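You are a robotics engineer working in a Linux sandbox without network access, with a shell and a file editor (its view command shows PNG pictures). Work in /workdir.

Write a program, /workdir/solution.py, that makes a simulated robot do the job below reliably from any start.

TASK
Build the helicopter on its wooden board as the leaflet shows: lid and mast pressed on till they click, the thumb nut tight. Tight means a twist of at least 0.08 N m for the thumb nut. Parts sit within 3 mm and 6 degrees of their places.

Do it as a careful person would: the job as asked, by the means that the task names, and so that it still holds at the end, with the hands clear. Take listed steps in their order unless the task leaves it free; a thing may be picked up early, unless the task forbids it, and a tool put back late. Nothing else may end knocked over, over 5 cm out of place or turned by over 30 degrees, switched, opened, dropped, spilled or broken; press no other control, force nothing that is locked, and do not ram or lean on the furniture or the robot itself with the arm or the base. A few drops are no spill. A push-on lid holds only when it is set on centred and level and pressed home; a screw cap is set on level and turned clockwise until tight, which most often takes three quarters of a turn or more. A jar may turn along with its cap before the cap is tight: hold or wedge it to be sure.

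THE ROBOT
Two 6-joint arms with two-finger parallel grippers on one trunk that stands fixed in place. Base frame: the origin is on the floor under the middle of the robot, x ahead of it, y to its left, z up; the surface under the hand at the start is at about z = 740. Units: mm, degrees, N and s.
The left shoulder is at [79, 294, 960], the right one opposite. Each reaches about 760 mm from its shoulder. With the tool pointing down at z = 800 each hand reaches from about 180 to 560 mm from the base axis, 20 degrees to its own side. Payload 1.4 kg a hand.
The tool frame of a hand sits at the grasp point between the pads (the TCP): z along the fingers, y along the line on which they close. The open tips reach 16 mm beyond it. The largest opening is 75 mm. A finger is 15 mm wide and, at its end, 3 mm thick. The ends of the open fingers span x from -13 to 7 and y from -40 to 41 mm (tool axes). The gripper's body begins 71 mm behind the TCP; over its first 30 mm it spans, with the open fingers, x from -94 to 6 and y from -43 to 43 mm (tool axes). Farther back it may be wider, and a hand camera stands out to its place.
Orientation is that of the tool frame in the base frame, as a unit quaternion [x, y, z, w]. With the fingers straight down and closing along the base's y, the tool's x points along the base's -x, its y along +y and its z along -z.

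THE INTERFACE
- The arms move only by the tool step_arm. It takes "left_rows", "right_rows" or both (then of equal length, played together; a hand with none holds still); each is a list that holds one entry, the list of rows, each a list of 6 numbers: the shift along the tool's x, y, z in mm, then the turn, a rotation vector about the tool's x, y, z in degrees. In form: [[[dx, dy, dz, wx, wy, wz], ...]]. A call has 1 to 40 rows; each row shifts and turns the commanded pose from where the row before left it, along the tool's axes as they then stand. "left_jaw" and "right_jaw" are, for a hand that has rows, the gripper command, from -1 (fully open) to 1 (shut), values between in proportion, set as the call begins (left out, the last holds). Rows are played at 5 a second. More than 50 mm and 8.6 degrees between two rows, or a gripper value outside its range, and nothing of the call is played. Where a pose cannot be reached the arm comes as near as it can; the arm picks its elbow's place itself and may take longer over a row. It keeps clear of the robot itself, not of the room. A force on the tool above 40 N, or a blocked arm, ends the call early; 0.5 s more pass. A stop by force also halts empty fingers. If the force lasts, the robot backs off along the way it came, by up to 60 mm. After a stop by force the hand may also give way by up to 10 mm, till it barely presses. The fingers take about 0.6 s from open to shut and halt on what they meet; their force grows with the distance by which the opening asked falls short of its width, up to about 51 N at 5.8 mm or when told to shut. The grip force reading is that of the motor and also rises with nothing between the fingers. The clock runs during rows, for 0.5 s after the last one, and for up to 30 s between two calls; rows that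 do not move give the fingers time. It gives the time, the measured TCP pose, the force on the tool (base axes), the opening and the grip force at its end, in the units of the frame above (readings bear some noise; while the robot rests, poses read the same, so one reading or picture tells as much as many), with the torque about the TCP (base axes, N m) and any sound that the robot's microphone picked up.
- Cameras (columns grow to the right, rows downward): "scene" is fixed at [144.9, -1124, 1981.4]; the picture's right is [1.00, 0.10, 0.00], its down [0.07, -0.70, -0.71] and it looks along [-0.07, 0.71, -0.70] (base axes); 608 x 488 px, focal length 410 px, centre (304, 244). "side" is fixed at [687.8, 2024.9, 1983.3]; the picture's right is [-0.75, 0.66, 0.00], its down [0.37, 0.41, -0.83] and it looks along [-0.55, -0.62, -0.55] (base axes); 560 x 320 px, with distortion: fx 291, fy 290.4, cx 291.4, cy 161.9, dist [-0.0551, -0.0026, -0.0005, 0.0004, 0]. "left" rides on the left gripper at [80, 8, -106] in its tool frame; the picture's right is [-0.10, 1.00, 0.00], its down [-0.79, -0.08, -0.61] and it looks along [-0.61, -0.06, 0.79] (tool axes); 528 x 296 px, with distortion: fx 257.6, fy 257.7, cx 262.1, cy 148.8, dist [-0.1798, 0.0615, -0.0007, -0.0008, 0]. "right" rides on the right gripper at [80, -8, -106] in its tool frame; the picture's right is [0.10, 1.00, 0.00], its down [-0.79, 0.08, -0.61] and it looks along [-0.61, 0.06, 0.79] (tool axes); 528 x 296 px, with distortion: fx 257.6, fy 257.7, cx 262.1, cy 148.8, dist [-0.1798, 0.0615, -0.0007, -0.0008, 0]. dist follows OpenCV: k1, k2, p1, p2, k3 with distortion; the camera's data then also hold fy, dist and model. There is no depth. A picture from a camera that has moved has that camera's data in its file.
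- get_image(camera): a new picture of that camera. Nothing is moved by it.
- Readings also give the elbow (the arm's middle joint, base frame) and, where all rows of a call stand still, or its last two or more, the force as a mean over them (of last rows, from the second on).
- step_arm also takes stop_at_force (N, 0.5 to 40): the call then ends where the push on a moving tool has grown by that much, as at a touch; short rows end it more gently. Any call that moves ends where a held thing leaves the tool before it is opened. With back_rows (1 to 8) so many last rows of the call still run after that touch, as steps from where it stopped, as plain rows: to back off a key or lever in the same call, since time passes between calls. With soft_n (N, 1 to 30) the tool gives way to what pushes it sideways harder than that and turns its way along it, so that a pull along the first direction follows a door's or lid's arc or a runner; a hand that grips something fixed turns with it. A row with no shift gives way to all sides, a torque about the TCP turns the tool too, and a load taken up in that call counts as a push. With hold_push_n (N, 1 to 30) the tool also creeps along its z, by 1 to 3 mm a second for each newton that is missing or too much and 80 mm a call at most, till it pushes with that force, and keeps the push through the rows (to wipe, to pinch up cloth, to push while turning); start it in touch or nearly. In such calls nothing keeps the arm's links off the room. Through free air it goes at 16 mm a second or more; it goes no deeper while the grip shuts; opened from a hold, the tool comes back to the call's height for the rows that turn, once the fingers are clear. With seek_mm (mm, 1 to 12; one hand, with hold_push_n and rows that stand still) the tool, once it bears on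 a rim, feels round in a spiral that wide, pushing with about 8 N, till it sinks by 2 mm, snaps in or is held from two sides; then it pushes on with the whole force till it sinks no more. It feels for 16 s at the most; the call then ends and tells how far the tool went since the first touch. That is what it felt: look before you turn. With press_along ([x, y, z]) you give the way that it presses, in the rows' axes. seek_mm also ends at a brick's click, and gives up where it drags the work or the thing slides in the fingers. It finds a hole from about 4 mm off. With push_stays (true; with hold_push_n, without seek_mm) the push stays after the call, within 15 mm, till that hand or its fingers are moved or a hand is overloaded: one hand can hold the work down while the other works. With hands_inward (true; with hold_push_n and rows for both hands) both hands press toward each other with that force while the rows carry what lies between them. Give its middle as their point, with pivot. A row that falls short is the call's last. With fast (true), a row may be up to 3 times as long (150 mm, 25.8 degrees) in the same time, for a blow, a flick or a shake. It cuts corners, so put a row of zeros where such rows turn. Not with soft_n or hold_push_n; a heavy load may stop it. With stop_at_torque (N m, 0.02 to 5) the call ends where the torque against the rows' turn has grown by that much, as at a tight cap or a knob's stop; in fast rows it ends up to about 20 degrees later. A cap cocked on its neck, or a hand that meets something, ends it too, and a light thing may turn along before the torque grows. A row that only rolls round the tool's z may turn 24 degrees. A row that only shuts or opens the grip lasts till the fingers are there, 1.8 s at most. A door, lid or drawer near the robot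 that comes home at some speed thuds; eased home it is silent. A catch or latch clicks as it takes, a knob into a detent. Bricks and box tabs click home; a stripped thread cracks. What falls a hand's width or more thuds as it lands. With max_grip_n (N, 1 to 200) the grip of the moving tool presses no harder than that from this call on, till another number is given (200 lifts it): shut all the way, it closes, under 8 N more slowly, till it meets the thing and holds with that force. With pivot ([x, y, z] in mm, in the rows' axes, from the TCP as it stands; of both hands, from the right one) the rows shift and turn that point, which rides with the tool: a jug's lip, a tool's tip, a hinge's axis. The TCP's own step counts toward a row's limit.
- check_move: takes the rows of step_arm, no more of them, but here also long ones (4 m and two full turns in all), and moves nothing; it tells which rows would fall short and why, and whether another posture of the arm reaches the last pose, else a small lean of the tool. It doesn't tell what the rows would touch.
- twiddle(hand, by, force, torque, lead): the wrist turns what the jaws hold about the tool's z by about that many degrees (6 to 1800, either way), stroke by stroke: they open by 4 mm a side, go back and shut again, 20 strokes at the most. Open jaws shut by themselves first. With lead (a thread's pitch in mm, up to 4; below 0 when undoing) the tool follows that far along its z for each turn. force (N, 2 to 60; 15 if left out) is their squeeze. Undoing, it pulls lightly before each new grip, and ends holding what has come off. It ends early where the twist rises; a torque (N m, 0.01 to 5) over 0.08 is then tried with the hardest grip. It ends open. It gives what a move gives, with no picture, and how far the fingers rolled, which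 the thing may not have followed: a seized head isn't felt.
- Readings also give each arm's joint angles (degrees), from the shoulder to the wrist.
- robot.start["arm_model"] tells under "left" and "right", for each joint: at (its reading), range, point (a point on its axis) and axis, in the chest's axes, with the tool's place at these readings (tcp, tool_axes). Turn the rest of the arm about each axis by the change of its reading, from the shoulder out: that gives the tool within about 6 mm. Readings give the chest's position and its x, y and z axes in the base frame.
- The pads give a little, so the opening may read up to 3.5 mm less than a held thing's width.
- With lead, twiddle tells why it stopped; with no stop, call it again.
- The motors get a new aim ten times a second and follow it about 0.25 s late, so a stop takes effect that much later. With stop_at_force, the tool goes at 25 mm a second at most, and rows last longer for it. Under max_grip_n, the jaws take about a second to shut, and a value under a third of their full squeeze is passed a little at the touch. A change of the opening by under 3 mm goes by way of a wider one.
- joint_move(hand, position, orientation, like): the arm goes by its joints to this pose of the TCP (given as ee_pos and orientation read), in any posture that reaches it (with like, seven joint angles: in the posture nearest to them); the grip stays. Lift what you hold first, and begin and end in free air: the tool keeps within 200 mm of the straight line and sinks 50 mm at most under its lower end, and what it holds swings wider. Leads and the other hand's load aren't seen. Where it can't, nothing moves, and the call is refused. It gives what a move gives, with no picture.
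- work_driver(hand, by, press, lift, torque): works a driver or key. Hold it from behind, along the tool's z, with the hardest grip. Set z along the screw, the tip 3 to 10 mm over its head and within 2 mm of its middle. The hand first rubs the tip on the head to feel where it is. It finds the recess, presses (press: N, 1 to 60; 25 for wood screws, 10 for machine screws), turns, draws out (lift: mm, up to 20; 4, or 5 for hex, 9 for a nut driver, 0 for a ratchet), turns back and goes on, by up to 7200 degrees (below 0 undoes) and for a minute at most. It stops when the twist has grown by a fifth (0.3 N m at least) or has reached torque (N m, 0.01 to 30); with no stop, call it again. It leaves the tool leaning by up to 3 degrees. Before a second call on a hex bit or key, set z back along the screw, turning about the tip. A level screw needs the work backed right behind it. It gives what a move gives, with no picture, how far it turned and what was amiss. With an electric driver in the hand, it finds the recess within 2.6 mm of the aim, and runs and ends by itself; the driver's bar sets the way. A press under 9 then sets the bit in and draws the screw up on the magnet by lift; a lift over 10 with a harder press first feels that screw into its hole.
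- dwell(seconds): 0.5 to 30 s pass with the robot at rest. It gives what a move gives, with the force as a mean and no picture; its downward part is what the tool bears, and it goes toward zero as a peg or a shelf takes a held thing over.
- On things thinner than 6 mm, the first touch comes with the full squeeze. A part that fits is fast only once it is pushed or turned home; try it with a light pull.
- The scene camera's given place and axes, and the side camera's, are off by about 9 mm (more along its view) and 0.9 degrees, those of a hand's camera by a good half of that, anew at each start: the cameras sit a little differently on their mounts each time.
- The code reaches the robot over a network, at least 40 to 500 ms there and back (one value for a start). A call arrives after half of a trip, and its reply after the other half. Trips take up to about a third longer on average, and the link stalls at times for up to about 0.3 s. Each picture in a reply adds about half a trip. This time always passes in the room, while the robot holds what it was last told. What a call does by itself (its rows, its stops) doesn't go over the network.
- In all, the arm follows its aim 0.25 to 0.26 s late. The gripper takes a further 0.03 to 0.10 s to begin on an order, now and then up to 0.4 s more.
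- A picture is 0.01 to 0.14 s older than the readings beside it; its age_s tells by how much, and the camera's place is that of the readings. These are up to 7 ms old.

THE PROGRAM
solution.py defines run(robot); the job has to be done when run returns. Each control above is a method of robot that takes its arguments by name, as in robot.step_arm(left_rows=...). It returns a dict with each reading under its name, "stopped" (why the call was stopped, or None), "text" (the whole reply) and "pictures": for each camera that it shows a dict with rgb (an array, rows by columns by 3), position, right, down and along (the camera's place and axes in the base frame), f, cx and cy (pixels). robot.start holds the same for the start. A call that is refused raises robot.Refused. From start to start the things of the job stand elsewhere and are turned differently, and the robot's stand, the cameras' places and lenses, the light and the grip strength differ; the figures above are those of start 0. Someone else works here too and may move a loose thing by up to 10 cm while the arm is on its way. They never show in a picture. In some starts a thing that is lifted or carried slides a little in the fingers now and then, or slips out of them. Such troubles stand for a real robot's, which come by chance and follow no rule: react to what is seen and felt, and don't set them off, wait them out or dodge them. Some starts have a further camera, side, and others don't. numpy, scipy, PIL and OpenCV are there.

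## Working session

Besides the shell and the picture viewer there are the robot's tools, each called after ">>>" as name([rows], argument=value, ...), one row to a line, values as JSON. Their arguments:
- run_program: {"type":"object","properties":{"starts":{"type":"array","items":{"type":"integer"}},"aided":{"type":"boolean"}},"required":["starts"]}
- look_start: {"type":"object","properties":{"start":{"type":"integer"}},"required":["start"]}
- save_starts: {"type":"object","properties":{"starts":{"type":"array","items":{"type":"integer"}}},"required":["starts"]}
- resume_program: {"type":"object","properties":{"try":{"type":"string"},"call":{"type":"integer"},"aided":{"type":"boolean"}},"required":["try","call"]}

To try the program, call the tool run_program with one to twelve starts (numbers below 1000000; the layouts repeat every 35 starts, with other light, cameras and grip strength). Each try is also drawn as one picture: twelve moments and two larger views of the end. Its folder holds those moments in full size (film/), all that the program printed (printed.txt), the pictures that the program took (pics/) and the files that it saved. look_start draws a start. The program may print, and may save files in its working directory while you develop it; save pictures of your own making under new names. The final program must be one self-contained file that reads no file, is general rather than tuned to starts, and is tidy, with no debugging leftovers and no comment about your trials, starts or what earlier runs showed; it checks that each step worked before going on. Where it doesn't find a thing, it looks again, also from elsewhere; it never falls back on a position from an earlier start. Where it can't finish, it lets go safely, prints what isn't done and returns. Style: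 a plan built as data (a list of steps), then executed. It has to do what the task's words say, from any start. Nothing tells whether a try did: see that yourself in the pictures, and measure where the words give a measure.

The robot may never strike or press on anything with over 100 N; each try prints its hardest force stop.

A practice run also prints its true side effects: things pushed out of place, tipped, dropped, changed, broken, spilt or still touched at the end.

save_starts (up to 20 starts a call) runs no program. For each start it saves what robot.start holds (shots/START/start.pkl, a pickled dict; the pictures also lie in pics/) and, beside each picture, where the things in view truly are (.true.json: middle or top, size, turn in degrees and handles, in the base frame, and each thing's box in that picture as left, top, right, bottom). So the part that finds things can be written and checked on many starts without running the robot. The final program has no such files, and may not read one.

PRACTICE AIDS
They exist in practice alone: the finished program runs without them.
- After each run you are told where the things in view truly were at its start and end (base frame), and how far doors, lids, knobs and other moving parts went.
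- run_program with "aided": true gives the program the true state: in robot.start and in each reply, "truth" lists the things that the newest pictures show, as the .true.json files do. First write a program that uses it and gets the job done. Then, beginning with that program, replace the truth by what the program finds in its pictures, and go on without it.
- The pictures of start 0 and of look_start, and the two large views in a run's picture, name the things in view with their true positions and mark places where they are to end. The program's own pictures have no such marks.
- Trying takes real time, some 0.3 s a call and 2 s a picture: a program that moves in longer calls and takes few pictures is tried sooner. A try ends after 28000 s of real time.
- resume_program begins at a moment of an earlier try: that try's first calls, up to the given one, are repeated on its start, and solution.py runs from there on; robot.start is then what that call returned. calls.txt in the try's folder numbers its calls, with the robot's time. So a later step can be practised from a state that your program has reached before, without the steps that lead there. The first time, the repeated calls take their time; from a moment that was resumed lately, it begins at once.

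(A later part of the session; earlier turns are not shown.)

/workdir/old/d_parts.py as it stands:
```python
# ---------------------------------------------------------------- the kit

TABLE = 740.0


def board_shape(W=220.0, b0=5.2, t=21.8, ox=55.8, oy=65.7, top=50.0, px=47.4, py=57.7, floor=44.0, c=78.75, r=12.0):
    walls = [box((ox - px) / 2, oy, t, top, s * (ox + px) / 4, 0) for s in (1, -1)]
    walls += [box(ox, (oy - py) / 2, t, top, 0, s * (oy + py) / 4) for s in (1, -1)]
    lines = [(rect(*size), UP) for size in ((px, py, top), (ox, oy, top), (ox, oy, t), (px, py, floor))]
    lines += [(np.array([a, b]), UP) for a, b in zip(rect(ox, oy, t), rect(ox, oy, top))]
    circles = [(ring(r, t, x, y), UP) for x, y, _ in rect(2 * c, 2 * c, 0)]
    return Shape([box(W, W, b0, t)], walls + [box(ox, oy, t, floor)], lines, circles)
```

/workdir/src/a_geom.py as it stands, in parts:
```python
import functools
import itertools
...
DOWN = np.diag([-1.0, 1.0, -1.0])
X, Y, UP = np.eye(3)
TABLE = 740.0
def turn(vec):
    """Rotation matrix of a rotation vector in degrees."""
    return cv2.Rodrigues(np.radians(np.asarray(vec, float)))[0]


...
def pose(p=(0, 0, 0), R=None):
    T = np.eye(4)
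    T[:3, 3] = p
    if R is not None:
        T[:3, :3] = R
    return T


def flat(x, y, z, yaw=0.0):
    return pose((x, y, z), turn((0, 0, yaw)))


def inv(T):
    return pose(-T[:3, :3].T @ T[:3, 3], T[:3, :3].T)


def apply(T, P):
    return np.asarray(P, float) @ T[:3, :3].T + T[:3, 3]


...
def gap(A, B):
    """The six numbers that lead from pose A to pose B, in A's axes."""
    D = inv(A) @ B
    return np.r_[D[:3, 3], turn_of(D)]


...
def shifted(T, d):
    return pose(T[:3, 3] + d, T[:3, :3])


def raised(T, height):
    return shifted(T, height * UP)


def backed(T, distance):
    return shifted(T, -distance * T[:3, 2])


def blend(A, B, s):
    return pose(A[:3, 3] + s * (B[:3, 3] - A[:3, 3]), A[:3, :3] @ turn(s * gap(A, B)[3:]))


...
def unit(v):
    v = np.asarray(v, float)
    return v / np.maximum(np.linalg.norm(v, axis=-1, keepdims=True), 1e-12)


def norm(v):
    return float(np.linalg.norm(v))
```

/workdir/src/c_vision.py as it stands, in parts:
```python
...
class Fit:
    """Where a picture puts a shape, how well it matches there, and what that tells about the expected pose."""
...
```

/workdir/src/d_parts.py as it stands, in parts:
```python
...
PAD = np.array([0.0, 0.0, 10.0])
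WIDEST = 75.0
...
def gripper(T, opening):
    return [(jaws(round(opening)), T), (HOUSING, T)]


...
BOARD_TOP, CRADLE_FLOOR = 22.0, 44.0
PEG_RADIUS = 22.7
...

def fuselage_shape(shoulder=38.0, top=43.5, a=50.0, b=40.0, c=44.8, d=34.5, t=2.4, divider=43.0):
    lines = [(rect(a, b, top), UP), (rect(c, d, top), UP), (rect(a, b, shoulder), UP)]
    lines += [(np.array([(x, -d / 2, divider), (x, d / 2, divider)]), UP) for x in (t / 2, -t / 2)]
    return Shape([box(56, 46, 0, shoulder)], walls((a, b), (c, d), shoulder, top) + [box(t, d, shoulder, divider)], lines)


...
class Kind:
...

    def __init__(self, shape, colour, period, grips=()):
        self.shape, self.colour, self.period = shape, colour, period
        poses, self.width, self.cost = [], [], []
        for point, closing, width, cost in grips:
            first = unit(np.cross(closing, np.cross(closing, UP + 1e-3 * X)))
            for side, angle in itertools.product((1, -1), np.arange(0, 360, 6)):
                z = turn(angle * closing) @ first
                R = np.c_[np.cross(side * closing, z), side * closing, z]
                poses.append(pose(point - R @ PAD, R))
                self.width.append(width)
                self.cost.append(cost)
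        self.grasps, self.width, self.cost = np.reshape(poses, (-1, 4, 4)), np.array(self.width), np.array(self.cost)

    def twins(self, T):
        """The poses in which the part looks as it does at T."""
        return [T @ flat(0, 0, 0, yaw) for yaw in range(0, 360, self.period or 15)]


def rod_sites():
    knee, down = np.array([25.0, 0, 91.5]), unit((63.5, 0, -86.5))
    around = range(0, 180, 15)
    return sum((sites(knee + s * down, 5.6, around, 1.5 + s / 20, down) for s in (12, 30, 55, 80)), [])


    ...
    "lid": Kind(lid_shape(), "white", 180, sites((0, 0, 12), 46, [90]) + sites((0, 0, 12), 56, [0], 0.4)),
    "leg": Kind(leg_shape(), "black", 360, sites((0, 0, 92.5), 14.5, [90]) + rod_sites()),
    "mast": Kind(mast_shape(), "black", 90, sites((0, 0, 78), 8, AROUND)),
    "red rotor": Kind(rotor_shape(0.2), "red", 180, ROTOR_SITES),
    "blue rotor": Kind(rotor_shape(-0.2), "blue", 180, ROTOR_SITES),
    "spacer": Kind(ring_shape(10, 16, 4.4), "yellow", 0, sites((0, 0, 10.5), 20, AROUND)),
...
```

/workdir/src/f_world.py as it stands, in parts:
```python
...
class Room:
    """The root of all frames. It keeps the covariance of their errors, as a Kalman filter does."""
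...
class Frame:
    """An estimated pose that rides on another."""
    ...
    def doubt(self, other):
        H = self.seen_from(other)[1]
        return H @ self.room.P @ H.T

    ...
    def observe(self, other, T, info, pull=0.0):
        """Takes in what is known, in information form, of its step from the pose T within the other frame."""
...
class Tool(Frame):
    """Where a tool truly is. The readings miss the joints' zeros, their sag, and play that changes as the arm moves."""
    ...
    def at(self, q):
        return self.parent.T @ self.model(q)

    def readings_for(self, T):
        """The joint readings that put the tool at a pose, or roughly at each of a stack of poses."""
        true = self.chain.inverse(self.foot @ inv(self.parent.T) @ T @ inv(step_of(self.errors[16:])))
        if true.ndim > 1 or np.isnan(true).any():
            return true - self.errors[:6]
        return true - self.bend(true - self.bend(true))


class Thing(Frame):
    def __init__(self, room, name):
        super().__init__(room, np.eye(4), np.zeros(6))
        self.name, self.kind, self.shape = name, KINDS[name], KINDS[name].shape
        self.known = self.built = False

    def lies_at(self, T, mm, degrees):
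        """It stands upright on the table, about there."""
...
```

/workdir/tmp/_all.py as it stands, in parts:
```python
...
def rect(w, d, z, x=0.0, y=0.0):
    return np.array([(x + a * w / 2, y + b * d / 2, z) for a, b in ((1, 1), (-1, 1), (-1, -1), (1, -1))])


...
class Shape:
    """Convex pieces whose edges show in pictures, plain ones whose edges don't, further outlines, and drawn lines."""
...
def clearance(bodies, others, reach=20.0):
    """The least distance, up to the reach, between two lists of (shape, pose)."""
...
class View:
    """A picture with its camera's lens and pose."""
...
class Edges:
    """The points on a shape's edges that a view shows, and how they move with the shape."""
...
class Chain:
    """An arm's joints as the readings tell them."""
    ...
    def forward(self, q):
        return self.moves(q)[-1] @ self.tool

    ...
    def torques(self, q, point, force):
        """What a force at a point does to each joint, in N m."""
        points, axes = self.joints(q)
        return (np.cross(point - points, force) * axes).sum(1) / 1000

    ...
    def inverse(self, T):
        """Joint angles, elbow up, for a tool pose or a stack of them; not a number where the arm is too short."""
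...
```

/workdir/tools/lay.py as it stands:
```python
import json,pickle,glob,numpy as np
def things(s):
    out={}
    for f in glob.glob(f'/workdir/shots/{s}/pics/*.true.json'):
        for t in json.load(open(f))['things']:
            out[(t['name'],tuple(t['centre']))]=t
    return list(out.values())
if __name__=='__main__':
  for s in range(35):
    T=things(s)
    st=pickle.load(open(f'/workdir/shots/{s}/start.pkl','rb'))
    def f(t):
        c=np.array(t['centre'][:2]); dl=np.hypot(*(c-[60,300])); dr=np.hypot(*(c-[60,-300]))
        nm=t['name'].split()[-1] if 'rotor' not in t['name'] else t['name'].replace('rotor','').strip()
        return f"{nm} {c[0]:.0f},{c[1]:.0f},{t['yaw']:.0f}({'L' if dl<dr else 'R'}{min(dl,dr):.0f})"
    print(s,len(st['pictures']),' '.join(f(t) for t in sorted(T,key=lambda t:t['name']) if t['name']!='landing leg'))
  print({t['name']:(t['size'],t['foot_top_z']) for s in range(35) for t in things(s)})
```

```bash
cd /workdir && cat > src/g_arm.py <<'E'
# ---------------------------------------------------------------- arms


class Trouble(Exception):
    """Something did not go as planned."""


def reading(reply, hand):
    return pose(reply[hand + "_ee_pos"], Rotation.from_quat(reply[hand + "_orientation"]).as_matrix())


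def camera_pose(picture):
    return pose(picture["position"], Rotation.from_matrix(np.c_[picture["right"], picture["down"], picture["along"]]).as_matrix())


class Arm:
    """An arm with its gripper and camera. It is commanded by joint angles, and aims at true poses."""

    def __init__(self, robot, room, hand):
        start = robot.start
        self.robot, self.hand, self.chain = robot, hand, Chain(start, hand)
        self.aim = self.chain.inverse(reading(start, hand))
        self.tool = Tool(room, self.chain, self.aim)
        self.mount = inv(reading(start, hand)) @ camera_pose(start["pictures"][hand])
        self.camera = Frame(self.tool, self.mount, (3.5, 3.5, 6, 0.5, 0.5, 0.5))
        self.view = View(start["pictures"][hand], self.camera.T)
        self.opening, self.load, self.width, self.heard = start[hand + "_gripper_width"], None, 0.0, ""
        self.outward = np.sign(self.chain.point[0, 1])
        self.home = pose((250, 440 * self.outward, 1010), turn((0, 0, 35 * self.outward)) @ DOWN)

    @property
    def q(self):
        return self.tool.q

    def read(self, T):
        q = self.chain.inverse(T)
        if not np.isnan(q).any():
            self.tool.read(q)

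    def picture(self):
        picture = self.robot.get_image(camera=self.hand)["pictures"][self.hand]
        self.read(camera_pose(picture) @ inv(self.mount))
        self.view = View(picture, self.camera.T)
        return self.view

    def play(self, rows, opening=None, **options):
        if opening is not None:
            options[self.hand + "_jaw"] = float(np.clip(1 - 2 * opening / WIDEST, -1, 1))
        for first in range(0, len(rows), 40):
            reply = self.robot.step_arm(**{self.hand + "_rows": [rows[first:first + 40]]}, **options)
            self.read(reading(reply, self.hand))
            self.opening, self.force = reply[self.hand + "_gripper_width"], np.array(reply[self.hand + "_ft_force"])
            self.heard += " ".join(str(value) for key, value in reply.items() if "sound" in key)
            if reply["stopped"]:
                self.aim = self.q
                raise Trouble(f"the {self.hand} arm was stopped: {reply['stopped']}")

    def steer(self, path, pace=1.0, rest=1, **options):
        """Leads the command through joint angles, easing into and out of each."""
        poses, here = [self.chain.forward(self.aim)], self.aim
        for there in path:
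            if not self.chain.margin(there) > -3:
                raise Trouble(f"the {self.hand} arm cannot reach")
            line = [self.chain.forward(here + s * (there - here)) for s in np.linspace(0, 1, 7)]
            steps = np.array([gap(A, B) for A, B in zip(line, line[1:])]).reshape(6, 2, 3)
            count = int(np.ceil(max((6 * np.linalg.norm(steps, axis=2) / (42, 7.5)).max(), np.abs(there - here).max() / 8, 0.01) / pace))
            speeds = np.r_[0.3, 0.7, np.ones(count - 2), 0.7, 0.3] if count > 1 else np.ones(1)
            poses += [self.chain.forward(here + s * (there - here)) for s in np.cumsum(speeds) / speeds.sum()]
            here = there
        self.aim = here
        self.play([gap(A, B).tolist() for A, B in zip(poses, poses[1:])] + [[0.0] * 6] * rest, **options)

    def glide(self, T, pace=0.4, **options):
        """Moves the tool in a straight line, with the command as far off the readings as it is now."""
        start, trim, miss = self.tool.T, self.aim - self.q, gap(self.tool.T, T)
        count = int(max(norm(miss[:3]) / 40, norm(miss[3:]) / 15)) + 1
        self.steer([self.tool.readings_for(blend(start, T, (k + 1) / count)) + trim for k in range(count)], pace, **options)

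    def settle(self, T, within=0.6, point=PAD):
        """Glides to a pose, then nudges the command until the readings put a point of the tool there."""
        for attempt in range(7):
            miss = gap(self.tool.T @ pose(point), T @ pose(point))
            if norm(miss[:3]) < within and norm(miss[3:]) < within:
                return
            self.glide(T if attempt == 0 else blend(self.tool.T, T, 0.7))

    def bearing(self, point, force):
        """How far the joints must be commanded past where they stand, to push at a point with a force."""
        return np.degrees(self.chain.torques(self.q, point, force) / STIFFNESS)

    def jaws(self, opening, force=200):
        self.play([[0.0] * 6] * 4, opening, max_grip_n=force)

    def links(self, q):
        shift = self.tool.parent.T @ inv(self.tool.foot)
        return list(zip(self.chain.links, shift @ self.chain.moves(q)[1:4]))

    def bodies(self):
        """All that moves with the arm, as it stands."""
        return gripper(self.tool.T, self.opening) + self.links(self.q) + ([(self.load.shape, self.load.T)] if self.load else [])

    def strain(self, T):
        """A cost for each of a stack of tool poses, which grows toward the ends of the joints' travel."""
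        margin = self.chain.margin(self.tool.readings_for(T))
        return np.where(margin > 5, (np.maximum(24 - margin, 0) / 12) ** 2, np.inf)

    def room_at(self, T, opening, obstacles, load=(), reach=20.0):
        """How much room the arm has, up to the reach, with its tool at a pose. The load is in the tool's frame."""
        q = self.tool.readings_for(T)
        if not self.chain.margin(q) > 0:
            return -1.0
        hand, links = gripper(T, opening) + [(shape, T @ local) for shape, local in load], self.links(q)
        reach = min(reach, *(apply(P, shape.corners)[:, 2].min() - TABLE for shape, P in hand))
        return clearance(hand, [links[0], (self.chain.column, np.eye(4))], clearance(hand + links, obstacles, reach)) if reach > 0 else -1.0


E
cat > src/h_bench.py <<'E'
# ---------------------------------------------------------------- looking and travelling

INVENTORY = ["board", "holder", "fuselage", "lid", "mast", "red rotor", "blue rotor", "panel", "nut"] + 2 * ["cell", "spacer"] + 4 * ["leg"]
LEAFLET = Shape([], [np.vstack([rect(120, 460, 0, 60, -80), rect(10, 460, 300, 115, -80)])], skin=25.0)
MATCHED, SURPRISING = 0.22, 40.0


class Bench:
    """Both arms and all things."""

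    def __init__(self, robot):
        self.room = Room()
        self.arms = [Arm(robot, self.room, hand) for hand in ("left", "right")]
        self.things = [Thing(self.room, name) for name in INVENTORY]
        self.board, self.holder = self.things[:2]

    def other(self, arm):
        return self.arms[1 - self.arms.index(arm)]

    def holding(self, thing):
        return next((arm for arm in self.arms if arm.load is thing), None)

    def resting(self, *but):
        return [t for t in self.things if t.known and t not in but and not self.holding(t)]

    def fixtures(self, *but):
        """What stands on the table, and the leaflet, which leans back behind the board and behind all parts."""
        bodies = [(t.shape, t.T) for t in self.resting(*but)]
        if self.board.known:
            x, y, _ = self.board.T[:3, 3]
            fronts = [apply(t.T, t.shape.corners)[:, 0].max() + 25 for t in self.resting() if -330 < t.T[1, 3] - y < 170]
            bodies.append((LEAFLET, flat(max(x + 195, *fronts), y, TABLE)))
        return bodies

    def screens(self, thing):
        """All that may hide a thing."""
        arms = [(*body, 1.5) for arm in self.arms for body in gripper(arm.tool.T, arm.opening)]
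        return arms + [(t.shape, t.T, 0.3 if t.parent is not self.room or t.built else 1.0)
                       for t in self.things if t.known and t is not thing]

    def fit(self, arm, thing, anchor=None):
        """Fits a thing in the arm's last picture and takes it in if it matches. None tells that too little of it shows."""
        view, expected = arm.view, thing.T
        view.T = arm.camera.T
        fit = Fit(view, thing.shape, expected, thing.doubt(arm.camera), self.screens(thing))
        if fit.seen < 18:
            return None
        if fit.match < MATCHED or fit.surprise > SURPRISING:
            return False
        keep = np.r_[np.ones(5), thing.kind.period > 0]
        thing.observe(arm.camera, inv(view.T) @ expected, fit.info * np.outer(keep, keep), fit.pull * keep)
        return True

    def look(self, arm, *wanted):
        """Takes a picture and fits the things in it, the best known first. Tells for each wanted one whether it is there."""
        view = arm.picture()
        near = [t for t in self.things if t.known and (t in wanted or norm(t.T[:3, 3] - view.T[:3, 3]) < 420)]
        found = {t: self.fit(arm, t) for t in sorted(near, key=lambda t: np.trace(t.doubt(self.room)) / t.shape.radius)}
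        return [found.get(t) for t in wanted]

    def learn_mount(self, arm):
        """Finds the open fingers in the arm's last picture, which tells how its camera sits."""
        for _ in range(2):
            arm.view.T = arm.camera.T
            expected = arm.tool.T
            fit = Fit(arm.view, jaws(round(arm.opening)), expected, arm.tool.doubt(arm.camera))
            if fit.match > MATCHED:
                arm.tool.observe(arm.camera, inv(arm.view.T) @ expected, fit.info, fit.pull)
                return

    def path(self, arm, T, opening):
        """Joint angles by way of which the arm gets to a tool pose with room to spare, or None."""
        obstacles = self.fixtures() + self.other(arm).bodies()
        load = [(arm.load.shape, arm.load.local)] if arm.load else []
        ends = [arm.q, arm.tool.readings_for(T)]
        if not arm.chain.margin(ends[1]) > 0:
            return None

        def room(q):
            return arm.room_at(arm.tool.at(q), opening, obstacles, load)

        @functools.lru_cache(None)
        def clear(a, b):
            A, B = stops[a], stops[b]
            shares = np.linspace(0, 1, int(np.abs(B - A).max() / 2) + 3)
            line = A + np.random.default_rng(0).permutation(shares)[:, None] * (B - A)
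            return all(room(q) >= min(18, *(r - 1 + np.abs(q - end).max() * 0.7 for r, end in zip(rooms, ends))) for q in line)

        def lifted(q, height):
            tool = arm.tool.at(q)
            inward = unit((arm.chain.point[0] - tool[:3, 3]) * (1, 1, 0))
            for pull in (0, 40, 80, 130, 200):
                found = arm.tool.readings_for(shifted(tool, height * UP + pull * inward))
                if arm.chain.margin(found) > 6:
                    return found
            return q

        rooms = [room(q) for q in ends]
        stops = ends + [lifted(q, height) for q in ends for height in (35, 80, 150, 240)]
        stops += [arm.tool.readings_for(backed(arm.tool.at(q), d)) for q in ends for d in (50, 120)]
        tucked = [np.r_[q[0], -15, 85, 75, 90, q[5]] for q in ends]
        stops += tucked + [(a + b) / 2 for a, b in ((stops[4], stops[8]), tucked)] + [arm.tool.readings_for(arm.home)]
        usable = [k for k in range(2, len(stops)) if arm.chain.margin(stops[k]) > 3]
        routes = [(0, *via, 1) for count in range(3) for via in itertools.permutations(usable, count)]
        routes += [(0, a, 14, 15, b, 1) for a in usable for b in usable]
        routes.sort(key=lambda r: sum(norm((stops[b] - stops[a]) * (1, 1, 1, 0.5, 0.4, 0.3)) + 8 for a, b in zip(r, r[1:])))
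        return next(([stops[k] for k in r[1:]] for r in routes if all(clear(a, b) for a, b in zip(r, r[1:]))), None)

    def travel(self, arm, T, opening=None):
        """Takes the tool to a pose through free air; the other arm makes way if it has to."""
        widest = max(arm.opening, opening or 0)
        path = self.path(arm, T, widest)
        if path is None and not self.other(arm).load and T is not arm.home:
            self.park(self.other(arm))
            path = self.path(arm, T, widest)
        if path is None:
            raise Trouble(f"the {arm.hand} arm finds no free way")
        arm.steer(path, 0.7 if arm.load else 1.0, rest=2, opening=opening)

    def park(self, arm):
        if norm(gap(arm.tool.T, arm.home)) > 30:
            self.travel(arm, arm.home)

    def watch(self, arm, point, subjects, across, keep_off):
        """Takes an empty hand to where its camera shows the subjects well, looking at a point from across a direction."""
        view, cameras, costs = copy.copy(arm.view), [], []
        for distance, heading, rise, roll in itertools.product((185, 225, 275, 340), range(0, 360, 15), (12, 22, 34, 48, 62), (-35, 0, 35)):
            sight = turn((0, 0, heading)) @ turn((0, rise, 0)) @ X
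            level = unit(np.cross(UP, sight))
            R = np.c_[level, np.cross(sight, level), sight] @ turn((0, 0, roll)) @ turn((-12, 0, 0))
            cameras.append(pose(point - distance * sight, R))
            costs.append(distance / 90 + 3 * (unit(sight[:2]) @ unit(across[:2])) ** 2 + abs(rise - 28) / 30 + abs(roll) / 150)
        tools = np.array(cameras) @ inv(arm.camera.local)
        costs = costs + 0.5 * arm.strain(tools)
        obstacles, best = self.fixtures() + self.other(arm).bodies() + keep_off, []
        for k in np.argsort(costs):
            if costs[k] > min(best, default=(20,))[0]:
                break
            if arm.room_at(tools[k], WIDEST, obstacles, reach=30) >= 25:
                view.T, own = cameras[k], [(*body, 1.5) for body in gripper(tools[k], WIDEST)]
                shown = [len(Edges(view, t.shape, t.T, own + self.screens(t)[4:] + [(*body, 1.5) for body in self.other(arm).bodies()[:5] if body[0] is not t.shape], 150).P)
                         for t in subjects]
                best.append((costs[k] + sum(60 / (n + 5) for n in shown), k))
        for _, k in sorted(best)[:4]:
            path = self.path(arm, tools[k], WIDEST)
            if path:
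                arm.steer(path, rest=2, opening=WIDEST)
                return True
        return False


E
cat > src/i_route.py <<'E'
# ---------------------------------------------------------------- choosing grasps

APPROACH, HOVER = 45.0, 22.0  # how far from a grasp, and from a first touch, travel ends
PICK_SLACK, RELEASE_SLACK = 14.0, 7.0  # how much wider than a thing the jaws open
TIGHT = 1.6

Hold = collections.namedtuple("Hold", "cost arm grasp width spin drop", defaults=(0, 0))


def crowding(room):
    return np.inf if room < TIGHT else (max(7 - room, 0) / 4) ** 2


def cheapest(bounds, extra, tries=400):
    """The index with the least bound plus extra cost, and that sum; the extra is worked out only where it can matter."""
    best = np.inf, None
    for flat_index in np.argsort(bounds, axis=None)[:tries]:
        index = np.unravel_index(flat_index, bounds.shape)
        if bounds[index] >= best[0] - 0.25:
            break
        best = min(best, (bounds[index] + extra(*index), index), key=lambda pair: pair[0])
    return best


class Options:
    """What each grasp of one arm on a thing costs, at the places where the thing is or may be."""

    def __init__(self, bench, arm, thing, step, goal):
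        self.arm, self.thing, self.step, self.kind = arm, thing, step, thing.kind
        self.fixtures, self.goals = bench.fixtures(thing), np.array(thing.kind.twins(goal))
        self.giver = bench.holding(thing)
        if self.giver is arm:
            self.grasps, self.width, self.cost = inv(thing.local)[None], np.array([arm.width]), np.zeros(1)
            self.taking = np.zeros(1)
        else:
            self.grasps, self.width, self.cost = self.kind.grasps, self.kind.width, self.kind.cost
            self.taking = self.strain(thing.T, 0 if self.giver else thing.lift)
        self.fitting = np.array([self.strain(T, step.depth + HOVER) + self.lean(T) for T in self.goals])
        for name in ("take_room", "fit_room", "own_room"):
            setattr(self, name, functools.lru_cache(None)(getattr(self, name)))

    def lean(self, T):
        return (1 + (T @ self.grasps)[:, 2, 2]) * 3

    def strain(self, T, lift, which=slice(None)):
        """The strain of the grasps with the thing at a pose or a stack of them, on the way in, and lifted."""
        tools = T[..., None, :, :] @ self.grasps[which]
        cost = self.arm.strain(tools)
        good = np.isfinite(cost)
        others = [tools[good] @ pose(-APPROACH * UP), pose(lift * UP) @ tools[good]]
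        cost[good] = np.max([cost[good], *(0.5 * self.arm.strain(other) for other in others)], axis=0)
        return cost

    def own_room(self, g):
        """Nothing but the pads may touch the thing."""
        body = [(self.kind.shape, np.eye(4))]
        shut = clearance(gripper(self.grasps[g], self.width[g] + 4), body, 2)
        way = min(clearance(gripper(backed(self.grasps[g], d), self.width[g] + PICK_SLACK), body, 5) for d in (0, 12, 28))
        return 0.0 if self.giver is self.arm or shut > 1 and way > 3 else np.inf

    def way_room(self, T, g, slack, obstacles):
        room = 7.0
        for d in (0, 15, APPROACH):
            if room >= TIGHT:
                room = self.arm.room_at(backed(T @ self.grasps[g], d), self.width[g] + slack, obstacles, reach=room)
        return room

    def take_room(self, g):
        if self.giver is self.arm:
            return 0.0
        obstacles = self.fixtures + (self.giver.bodies()[:5] if self.giver else [])
        cost = crowding(self.way_room(self.thing.T, g, PICK_SLACK, obstacles) - (4 if self.giver else 0))
        return cost + self.own_room(g) if np.isfinite(cost) else cost

    def fit_room(self, twin, g):
        """The cost of putting the thing in its place, and from how high above it the jaws let it slide down."""
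        best, T = (np.inf, 0), self.goals[twin]
        entering = raised(T, self.step.depth) @ self.grasps[g]
        if self.arm.room_at(entering, self.width[g], self.fixtures, reach=2) >= TIGHT:
            for drop in (0, 3, 6, 9, 12, 16, 20, 25, 30):
                if drop <= self.step.drop and drop / 12 < best[0]:
                    best = min(best, (drop / 12 + crowding(self.way_room(raised(T, drop), g, RELEASE_SLACK, self.fixtures)), drop))
        return (best[0] + self.own_room(g), best[1]) if np.isfinite(best[0]) else best

    def hold(self, cost, g, twin=0):
        return Hold(cost, self.arm, self.grasps[g], self.width[g], twin * (self.kind.period or 15), self.fit_room(twin, g)[1])

    def direct(self):
        """The best grasp that serves both for taking the thing and for fitting it."""
        cost, index = cheapest(self.fitting + self.taking + self.cost,
                               lambda twin, g: self.take_room(g) + (self.fit_room(twin, g)[0] if np.isfinite(self.take_room(g)) else 0), 3000)
        return self.hold(cost, index[1], index[0]) if index else None

    def shortlist(self, bounds, extra, count=24):
        """Some of the best grasps that differ well from each other, with their costs."""
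        chosen = {}
        for g in np.argsort(bounds)[:np.isfinite(bounds).sum()]:
            if len(chosen) < count and all(np.abs((self.grasps[g] - self.grasps[other])[:3] * (1, 1, 1, 0.02)).max() > 0.19 for other in chosen):
                cost = bounds[g] + extra(g)
                if np.isfinite(cost):
                    chosen[g] = cost
        return np.array(list(chosen), int), np.array(list(chosen.values()))

    def takers(self):
        return self.shortlist(self.taking + self.cost, self.take_room)

    def fitters(self):
        return self.shortlist(self.fitting.min(0) + self.cost, lambda g: self.fit_room(self.fitting[:, g].argmin(), g)[0])


def table_places(bench, thing):
    """Free places on the table, among the places where things have stood."""
    hull, places = ConvexHull(bench.footprints).equations, []
    for x, y in itertools.product(range(200, 560, 35), range(-560, 561, 40)):
        if (hull @ (x, y, 1)).max() < -10:
            places += [flat(x, y, TABLE, yaw) for yaw in range(0, 360, 20)]
    fixtures = bench.fixtures(thing)
    return np.array([T for T in places if clearance([(thing.shape, T)], fixtures, 25) >= 25])


def air_places():
    turns = Rotation.random(250, random_state=0).as_matrix()
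    return np.array([pose((x, y, z), R) @ pose((-45, 0, -60)) for x, y, z in ((270, 0, 930), (330, 0, 1000), (250, 0, 1040)) for R in turns])


def relay(bench, first, second, places, final=True):
    """The best grasp of a first arm, and a place to bring the thing to, from where a second takes it on."""
    (a, a_cost), (b, b_cost) = first.takers(), second.fitters() if final else second.shortlist(second.cost, second.own_room)
    if not (len(a) and len(b) and len(places)):
        return None
    thing, in_air = first.thing, not first.thing.kind.stands
    lift = 0 if in_air else 25

    @functools.lru_cache(None)
    def room(options, place, g):
        return crowding(options.way_room(places[place], g, PICK_SLACK, options.fixtures))

    @functools.lru_cache(None)
    def apart(i, j):
        return min(clearance(gripper(backed(first.grasps[a[i]], d), first.width[a[i]] + PICK_SLACK),
                             gripper(backed(second.grasps[b[j]], e), second.width[b[j]] + PICK_SLACK))
                   for d, e in ((0, 0), (0, 25), (25, 0)))

    def extra(place, i, j):
        cost = room(first, place, a[i]) + room(second, place, b[j])
        if in_air and np.isfinite(cost):
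            giver = first.arm.links(first.arm.tool.readings_for(places[place] @ first.grasps[a[i]]))
            cost += crowding(second.way_room(places[place], b[j], PICK_SLACK, giver))
        return cost

    bounds = (first.strain(places, lift, a) + a_cost)[:, :, None] + (second.strain(places, lift, b) + b_cost)[:, None]
    if in_air:
        bounds += [[crowding(apart(i, j) - 13) for j in range(len(b))] for i in range(len(a))]
    cost, index = cheapest(bounds, extra, 3000)
    return (Hold(cost + 4, first.arm, first.grasps[a[index[1]]], first.width[a[index[1]]]), places[index[0]]) if index else None


def next_move(bench, thing, step, goal):
    """The grasp with which the thing goes on, and the place it is to be taken over from, unless it goes straight to its goal."""
    options = [Options(bench, arm, thing, step, goal) for arm in bench.arms]
    giver = bench.holding(thing)
    direct = [o.direct() for o in options if giver in (None, o.arm) or not thing.kind.stands]
    moves = [(hold._replace(cost=hold.cost - 4 * (hold.arm is giver)), None) for hold in direct if hold]
    if min((hold.cost for hold, _ in moves), default=np.inf) > 7:
        places = table_places(bench, thing) if thing.kind.stands else air_places()
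        for final in (True, False):
            for first, second in itertools.product(options, options):
                if (final or not moves) and giver in (None, first.arm) and (thing.kind.stands or first is not second):
                    if second.arm is giver:
                        second = Options(bench, giver, thing, step, goal, afresh=True)
                    moves += filter(None, [relay(bench, first, second, places, final)])
    if not moves:
        raise Trouble(f"no grasp of the {thing.name} is within reach")
    return min(moves, key=lambda move: move[0].cost)


E
python - <<'E'
import re
p='/workdir/src/i_route.py'; s=open(p).read()
s=s.replace("def __init__(self, bench, arm, thing, step, goal):","def __init__(self, bench, arm, thing, step, goal, afresh=False):")
s=s.replace("self.giver = bench.holding(thing)\n","self.giver = None if afresh else bench.holding(thing)\n")
open(p,'w').write(s)
p='/workdir/src/a_geom.py'; s=open(p).read()
s=s.replace("import functools","import collections\nimport copy\nimport functools")
open(p,'w').write(s)
p='/workdir/src/d_parts.py'; s=open(p).read()
s=s.replace("def __init__(self, shape, colour, period, grips=()):\n        self.shape, self.colour, self.period = shape, colour, period","def __init__(self, shape, colour, period, grips=(), stands=True):\n        self.shape, self.colour, self.period, self.stands = shape, colour, period, stands")
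s=s.replace("+ rod_sites()),","+ rod_sites(), stands=False),")
open(p,'w').write(s)
p='/workdir/src/f_world.py'; s=open(p).read()
s=s.replace("        self.known = self.built = False\n","        self.known = self.built = False\n        self.lift = 25.0 if self.kind.stands else 35.0  # how far it is lifted straight up\n")
open(p,'w').write(s)
E
cat > src/l_main.py <<'E'
# ---------------------------------------------------------------- the plan

# A part goes to the pose `at` in the frame of its base. It first touches `depth` mm above that, and may slide the last `drop` mm.
Step = collections.namedtuple("Step", "part base at depth drop finish", defaults=(0, None))

PLAN = [
    Step("fuselage", "board", flat(0, 0, CRADLE_FLOOR, 90), 6),
    Step("cell", "fuselage", flat(11.8, 0, 3), 41, 20),
    Step("cell", "fuselage", flat(-11.8, 0, 3), 41, 20),
    Step("lid", "fuselage", flat(0, 0, 38), 15, 0, "click"),
    *(Step("leg", "lid", flat(0, 0, 0, yaw) @ flat(PEG_RADIUS, 0, -60), 13, 6) for yaw in (-45, -135, 45, 135)),
    Step("mast", "lid", flat(0, 0, 22, -90), 16, 0, "click"),
    Step("red rotor", "mast", flat(0, 0, 30, -75), 94, 30),
    Step("spacer", "mast", flat(0, 0, 46), 78, 30),
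    Step("blue rotor", "mast", flat(0, 0, 62, 35), 62, 30),
    Step("spacer", "mast", flat(0, 0, 78), 46, 25),
    Step("panel", "mast", flat(0, 0, 94), 30, 12),
    Step("nut", "mast", flat(0, 0, 110), 14, 0, "screw"),
]
E
python - <<'E'
import sys; sys.path.insert(0,'/workdir/tools')
from lay import things
for s in (0,1,3,9):
    print(s,[(t['name'],t['centre'],t['yaw']) for t in things(s) if t['name'] in('landing leg','leg holder','build board')])
import json
print(json.load(open('/workdir/shots/0/pics/000_scene.true.json'))['things'][:2])
for s in range(35):
    n=[t['name'] for t in things(s)]
    print(s,len(n),n.count('landing leg'),n.count('mast spacer'),'leg holder' in n,'build board' in n,end=' | ')
E
```

```text
0 [('landing leg', [521.0, 251.0, 789.0], -168.0), ('landing leg', [529.0, 214.0, 789.0], -168.0), ('landing leg', [537.0, 176.0, 789.0], -168.0), ('landing leg', [545.0, 139.0, 789.0], -168.0), ('leg holder', [581.0, 205.0, 787.0], -78.0)]
1 [('landing leg', [402.0, 201.0, 789.0], -155.0), ('landing leg', [418.0, 166.0, 789.0], -155.0), ('landing leg', [434.0, 132.0, 789.0], -155.0), ('landing leg', [450.0, 97.0, 789.0], -155.0), ('leg holder', [470.0, 170.0, 787.0], -65.0)]
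3 [('landing leg', [519.0, 327.0, 789.0], -161.0), ('landing leg', [531.0, 290.0, 789.0], -161.0), ('landing leg', [543.0, 254.0, 789.0], -161.0), ('landing leg', [555.0, 218.0, 789.0], -161.0), ('build board', [465.0, -20.0, 765.0], -90.0)]
9 [('landing leg', [430.0, 106.0, 789.0], -169.0), ('landing leg', [437.0, 68.0, 789.0], -169.0), ('landing leg', [445.0, 31.0, 789.0], -169.0), ('landing leg', [452.0, -6.0, 789.0], -169.0), ('build board', [365.0, -170.0, 765.0], -90.0)]
[{'name': 'fuselage', 'centre': [368.0, 200.0, 762.0], 'size': [56.0, 46.0, 44.0], 'yaw': 150.0, 'tilt': 0, 'foot_top_z': [740.0, 784.0], 'box': [377, 230, 395, 245]}, {'name': 'flight cell', 'centre': [418.0, 363.0, 765.0], 'size': [19.0, 32.0, 50.0], 'yaw': -122.0, 'tilt': 0, 'foot_top_z': [740.0, 790.0], 'box': [391, 207, 401, 220]}]
0 16 4 2 True False | 1 16 4 2 True False | 2 16 4 2 True False | 3 16 4 2 False True | 4 16 4 2 True False | 5 16 4 2 False True | 6 16 4 2 True False | 7 16 4 2 False True | 8 16 4 1 True True | 9 16 4 2 False True | 10 16 4 2 False True | 11 16 4 1 True True | 12 16 4 2 False True | 13 16 4 2 True False | 14 16 4 2 True False | 15 16 4 2 True False | 16 16 4 2 False True | 17 16 4 2 False True | 18 16 4 2 False True | 19 16 4 2 False True | 20 16 4 2 True False | 21 16 4 1 True True | 22 16 4 2 True False | 23 16 4 2 True False | 24 16 4 2 False True | 25 16 4 2 False True | 26 16 4 2 False True | 27 16 4 2 False True | 28 16 4 2 True False | 29 16 4 2 False True | 30 16 4 2 True False | 31 16 4 2 True False | 32 16 4 2 True False | 33 16 4 2 True False | 34 16 4 1 True True | 
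```

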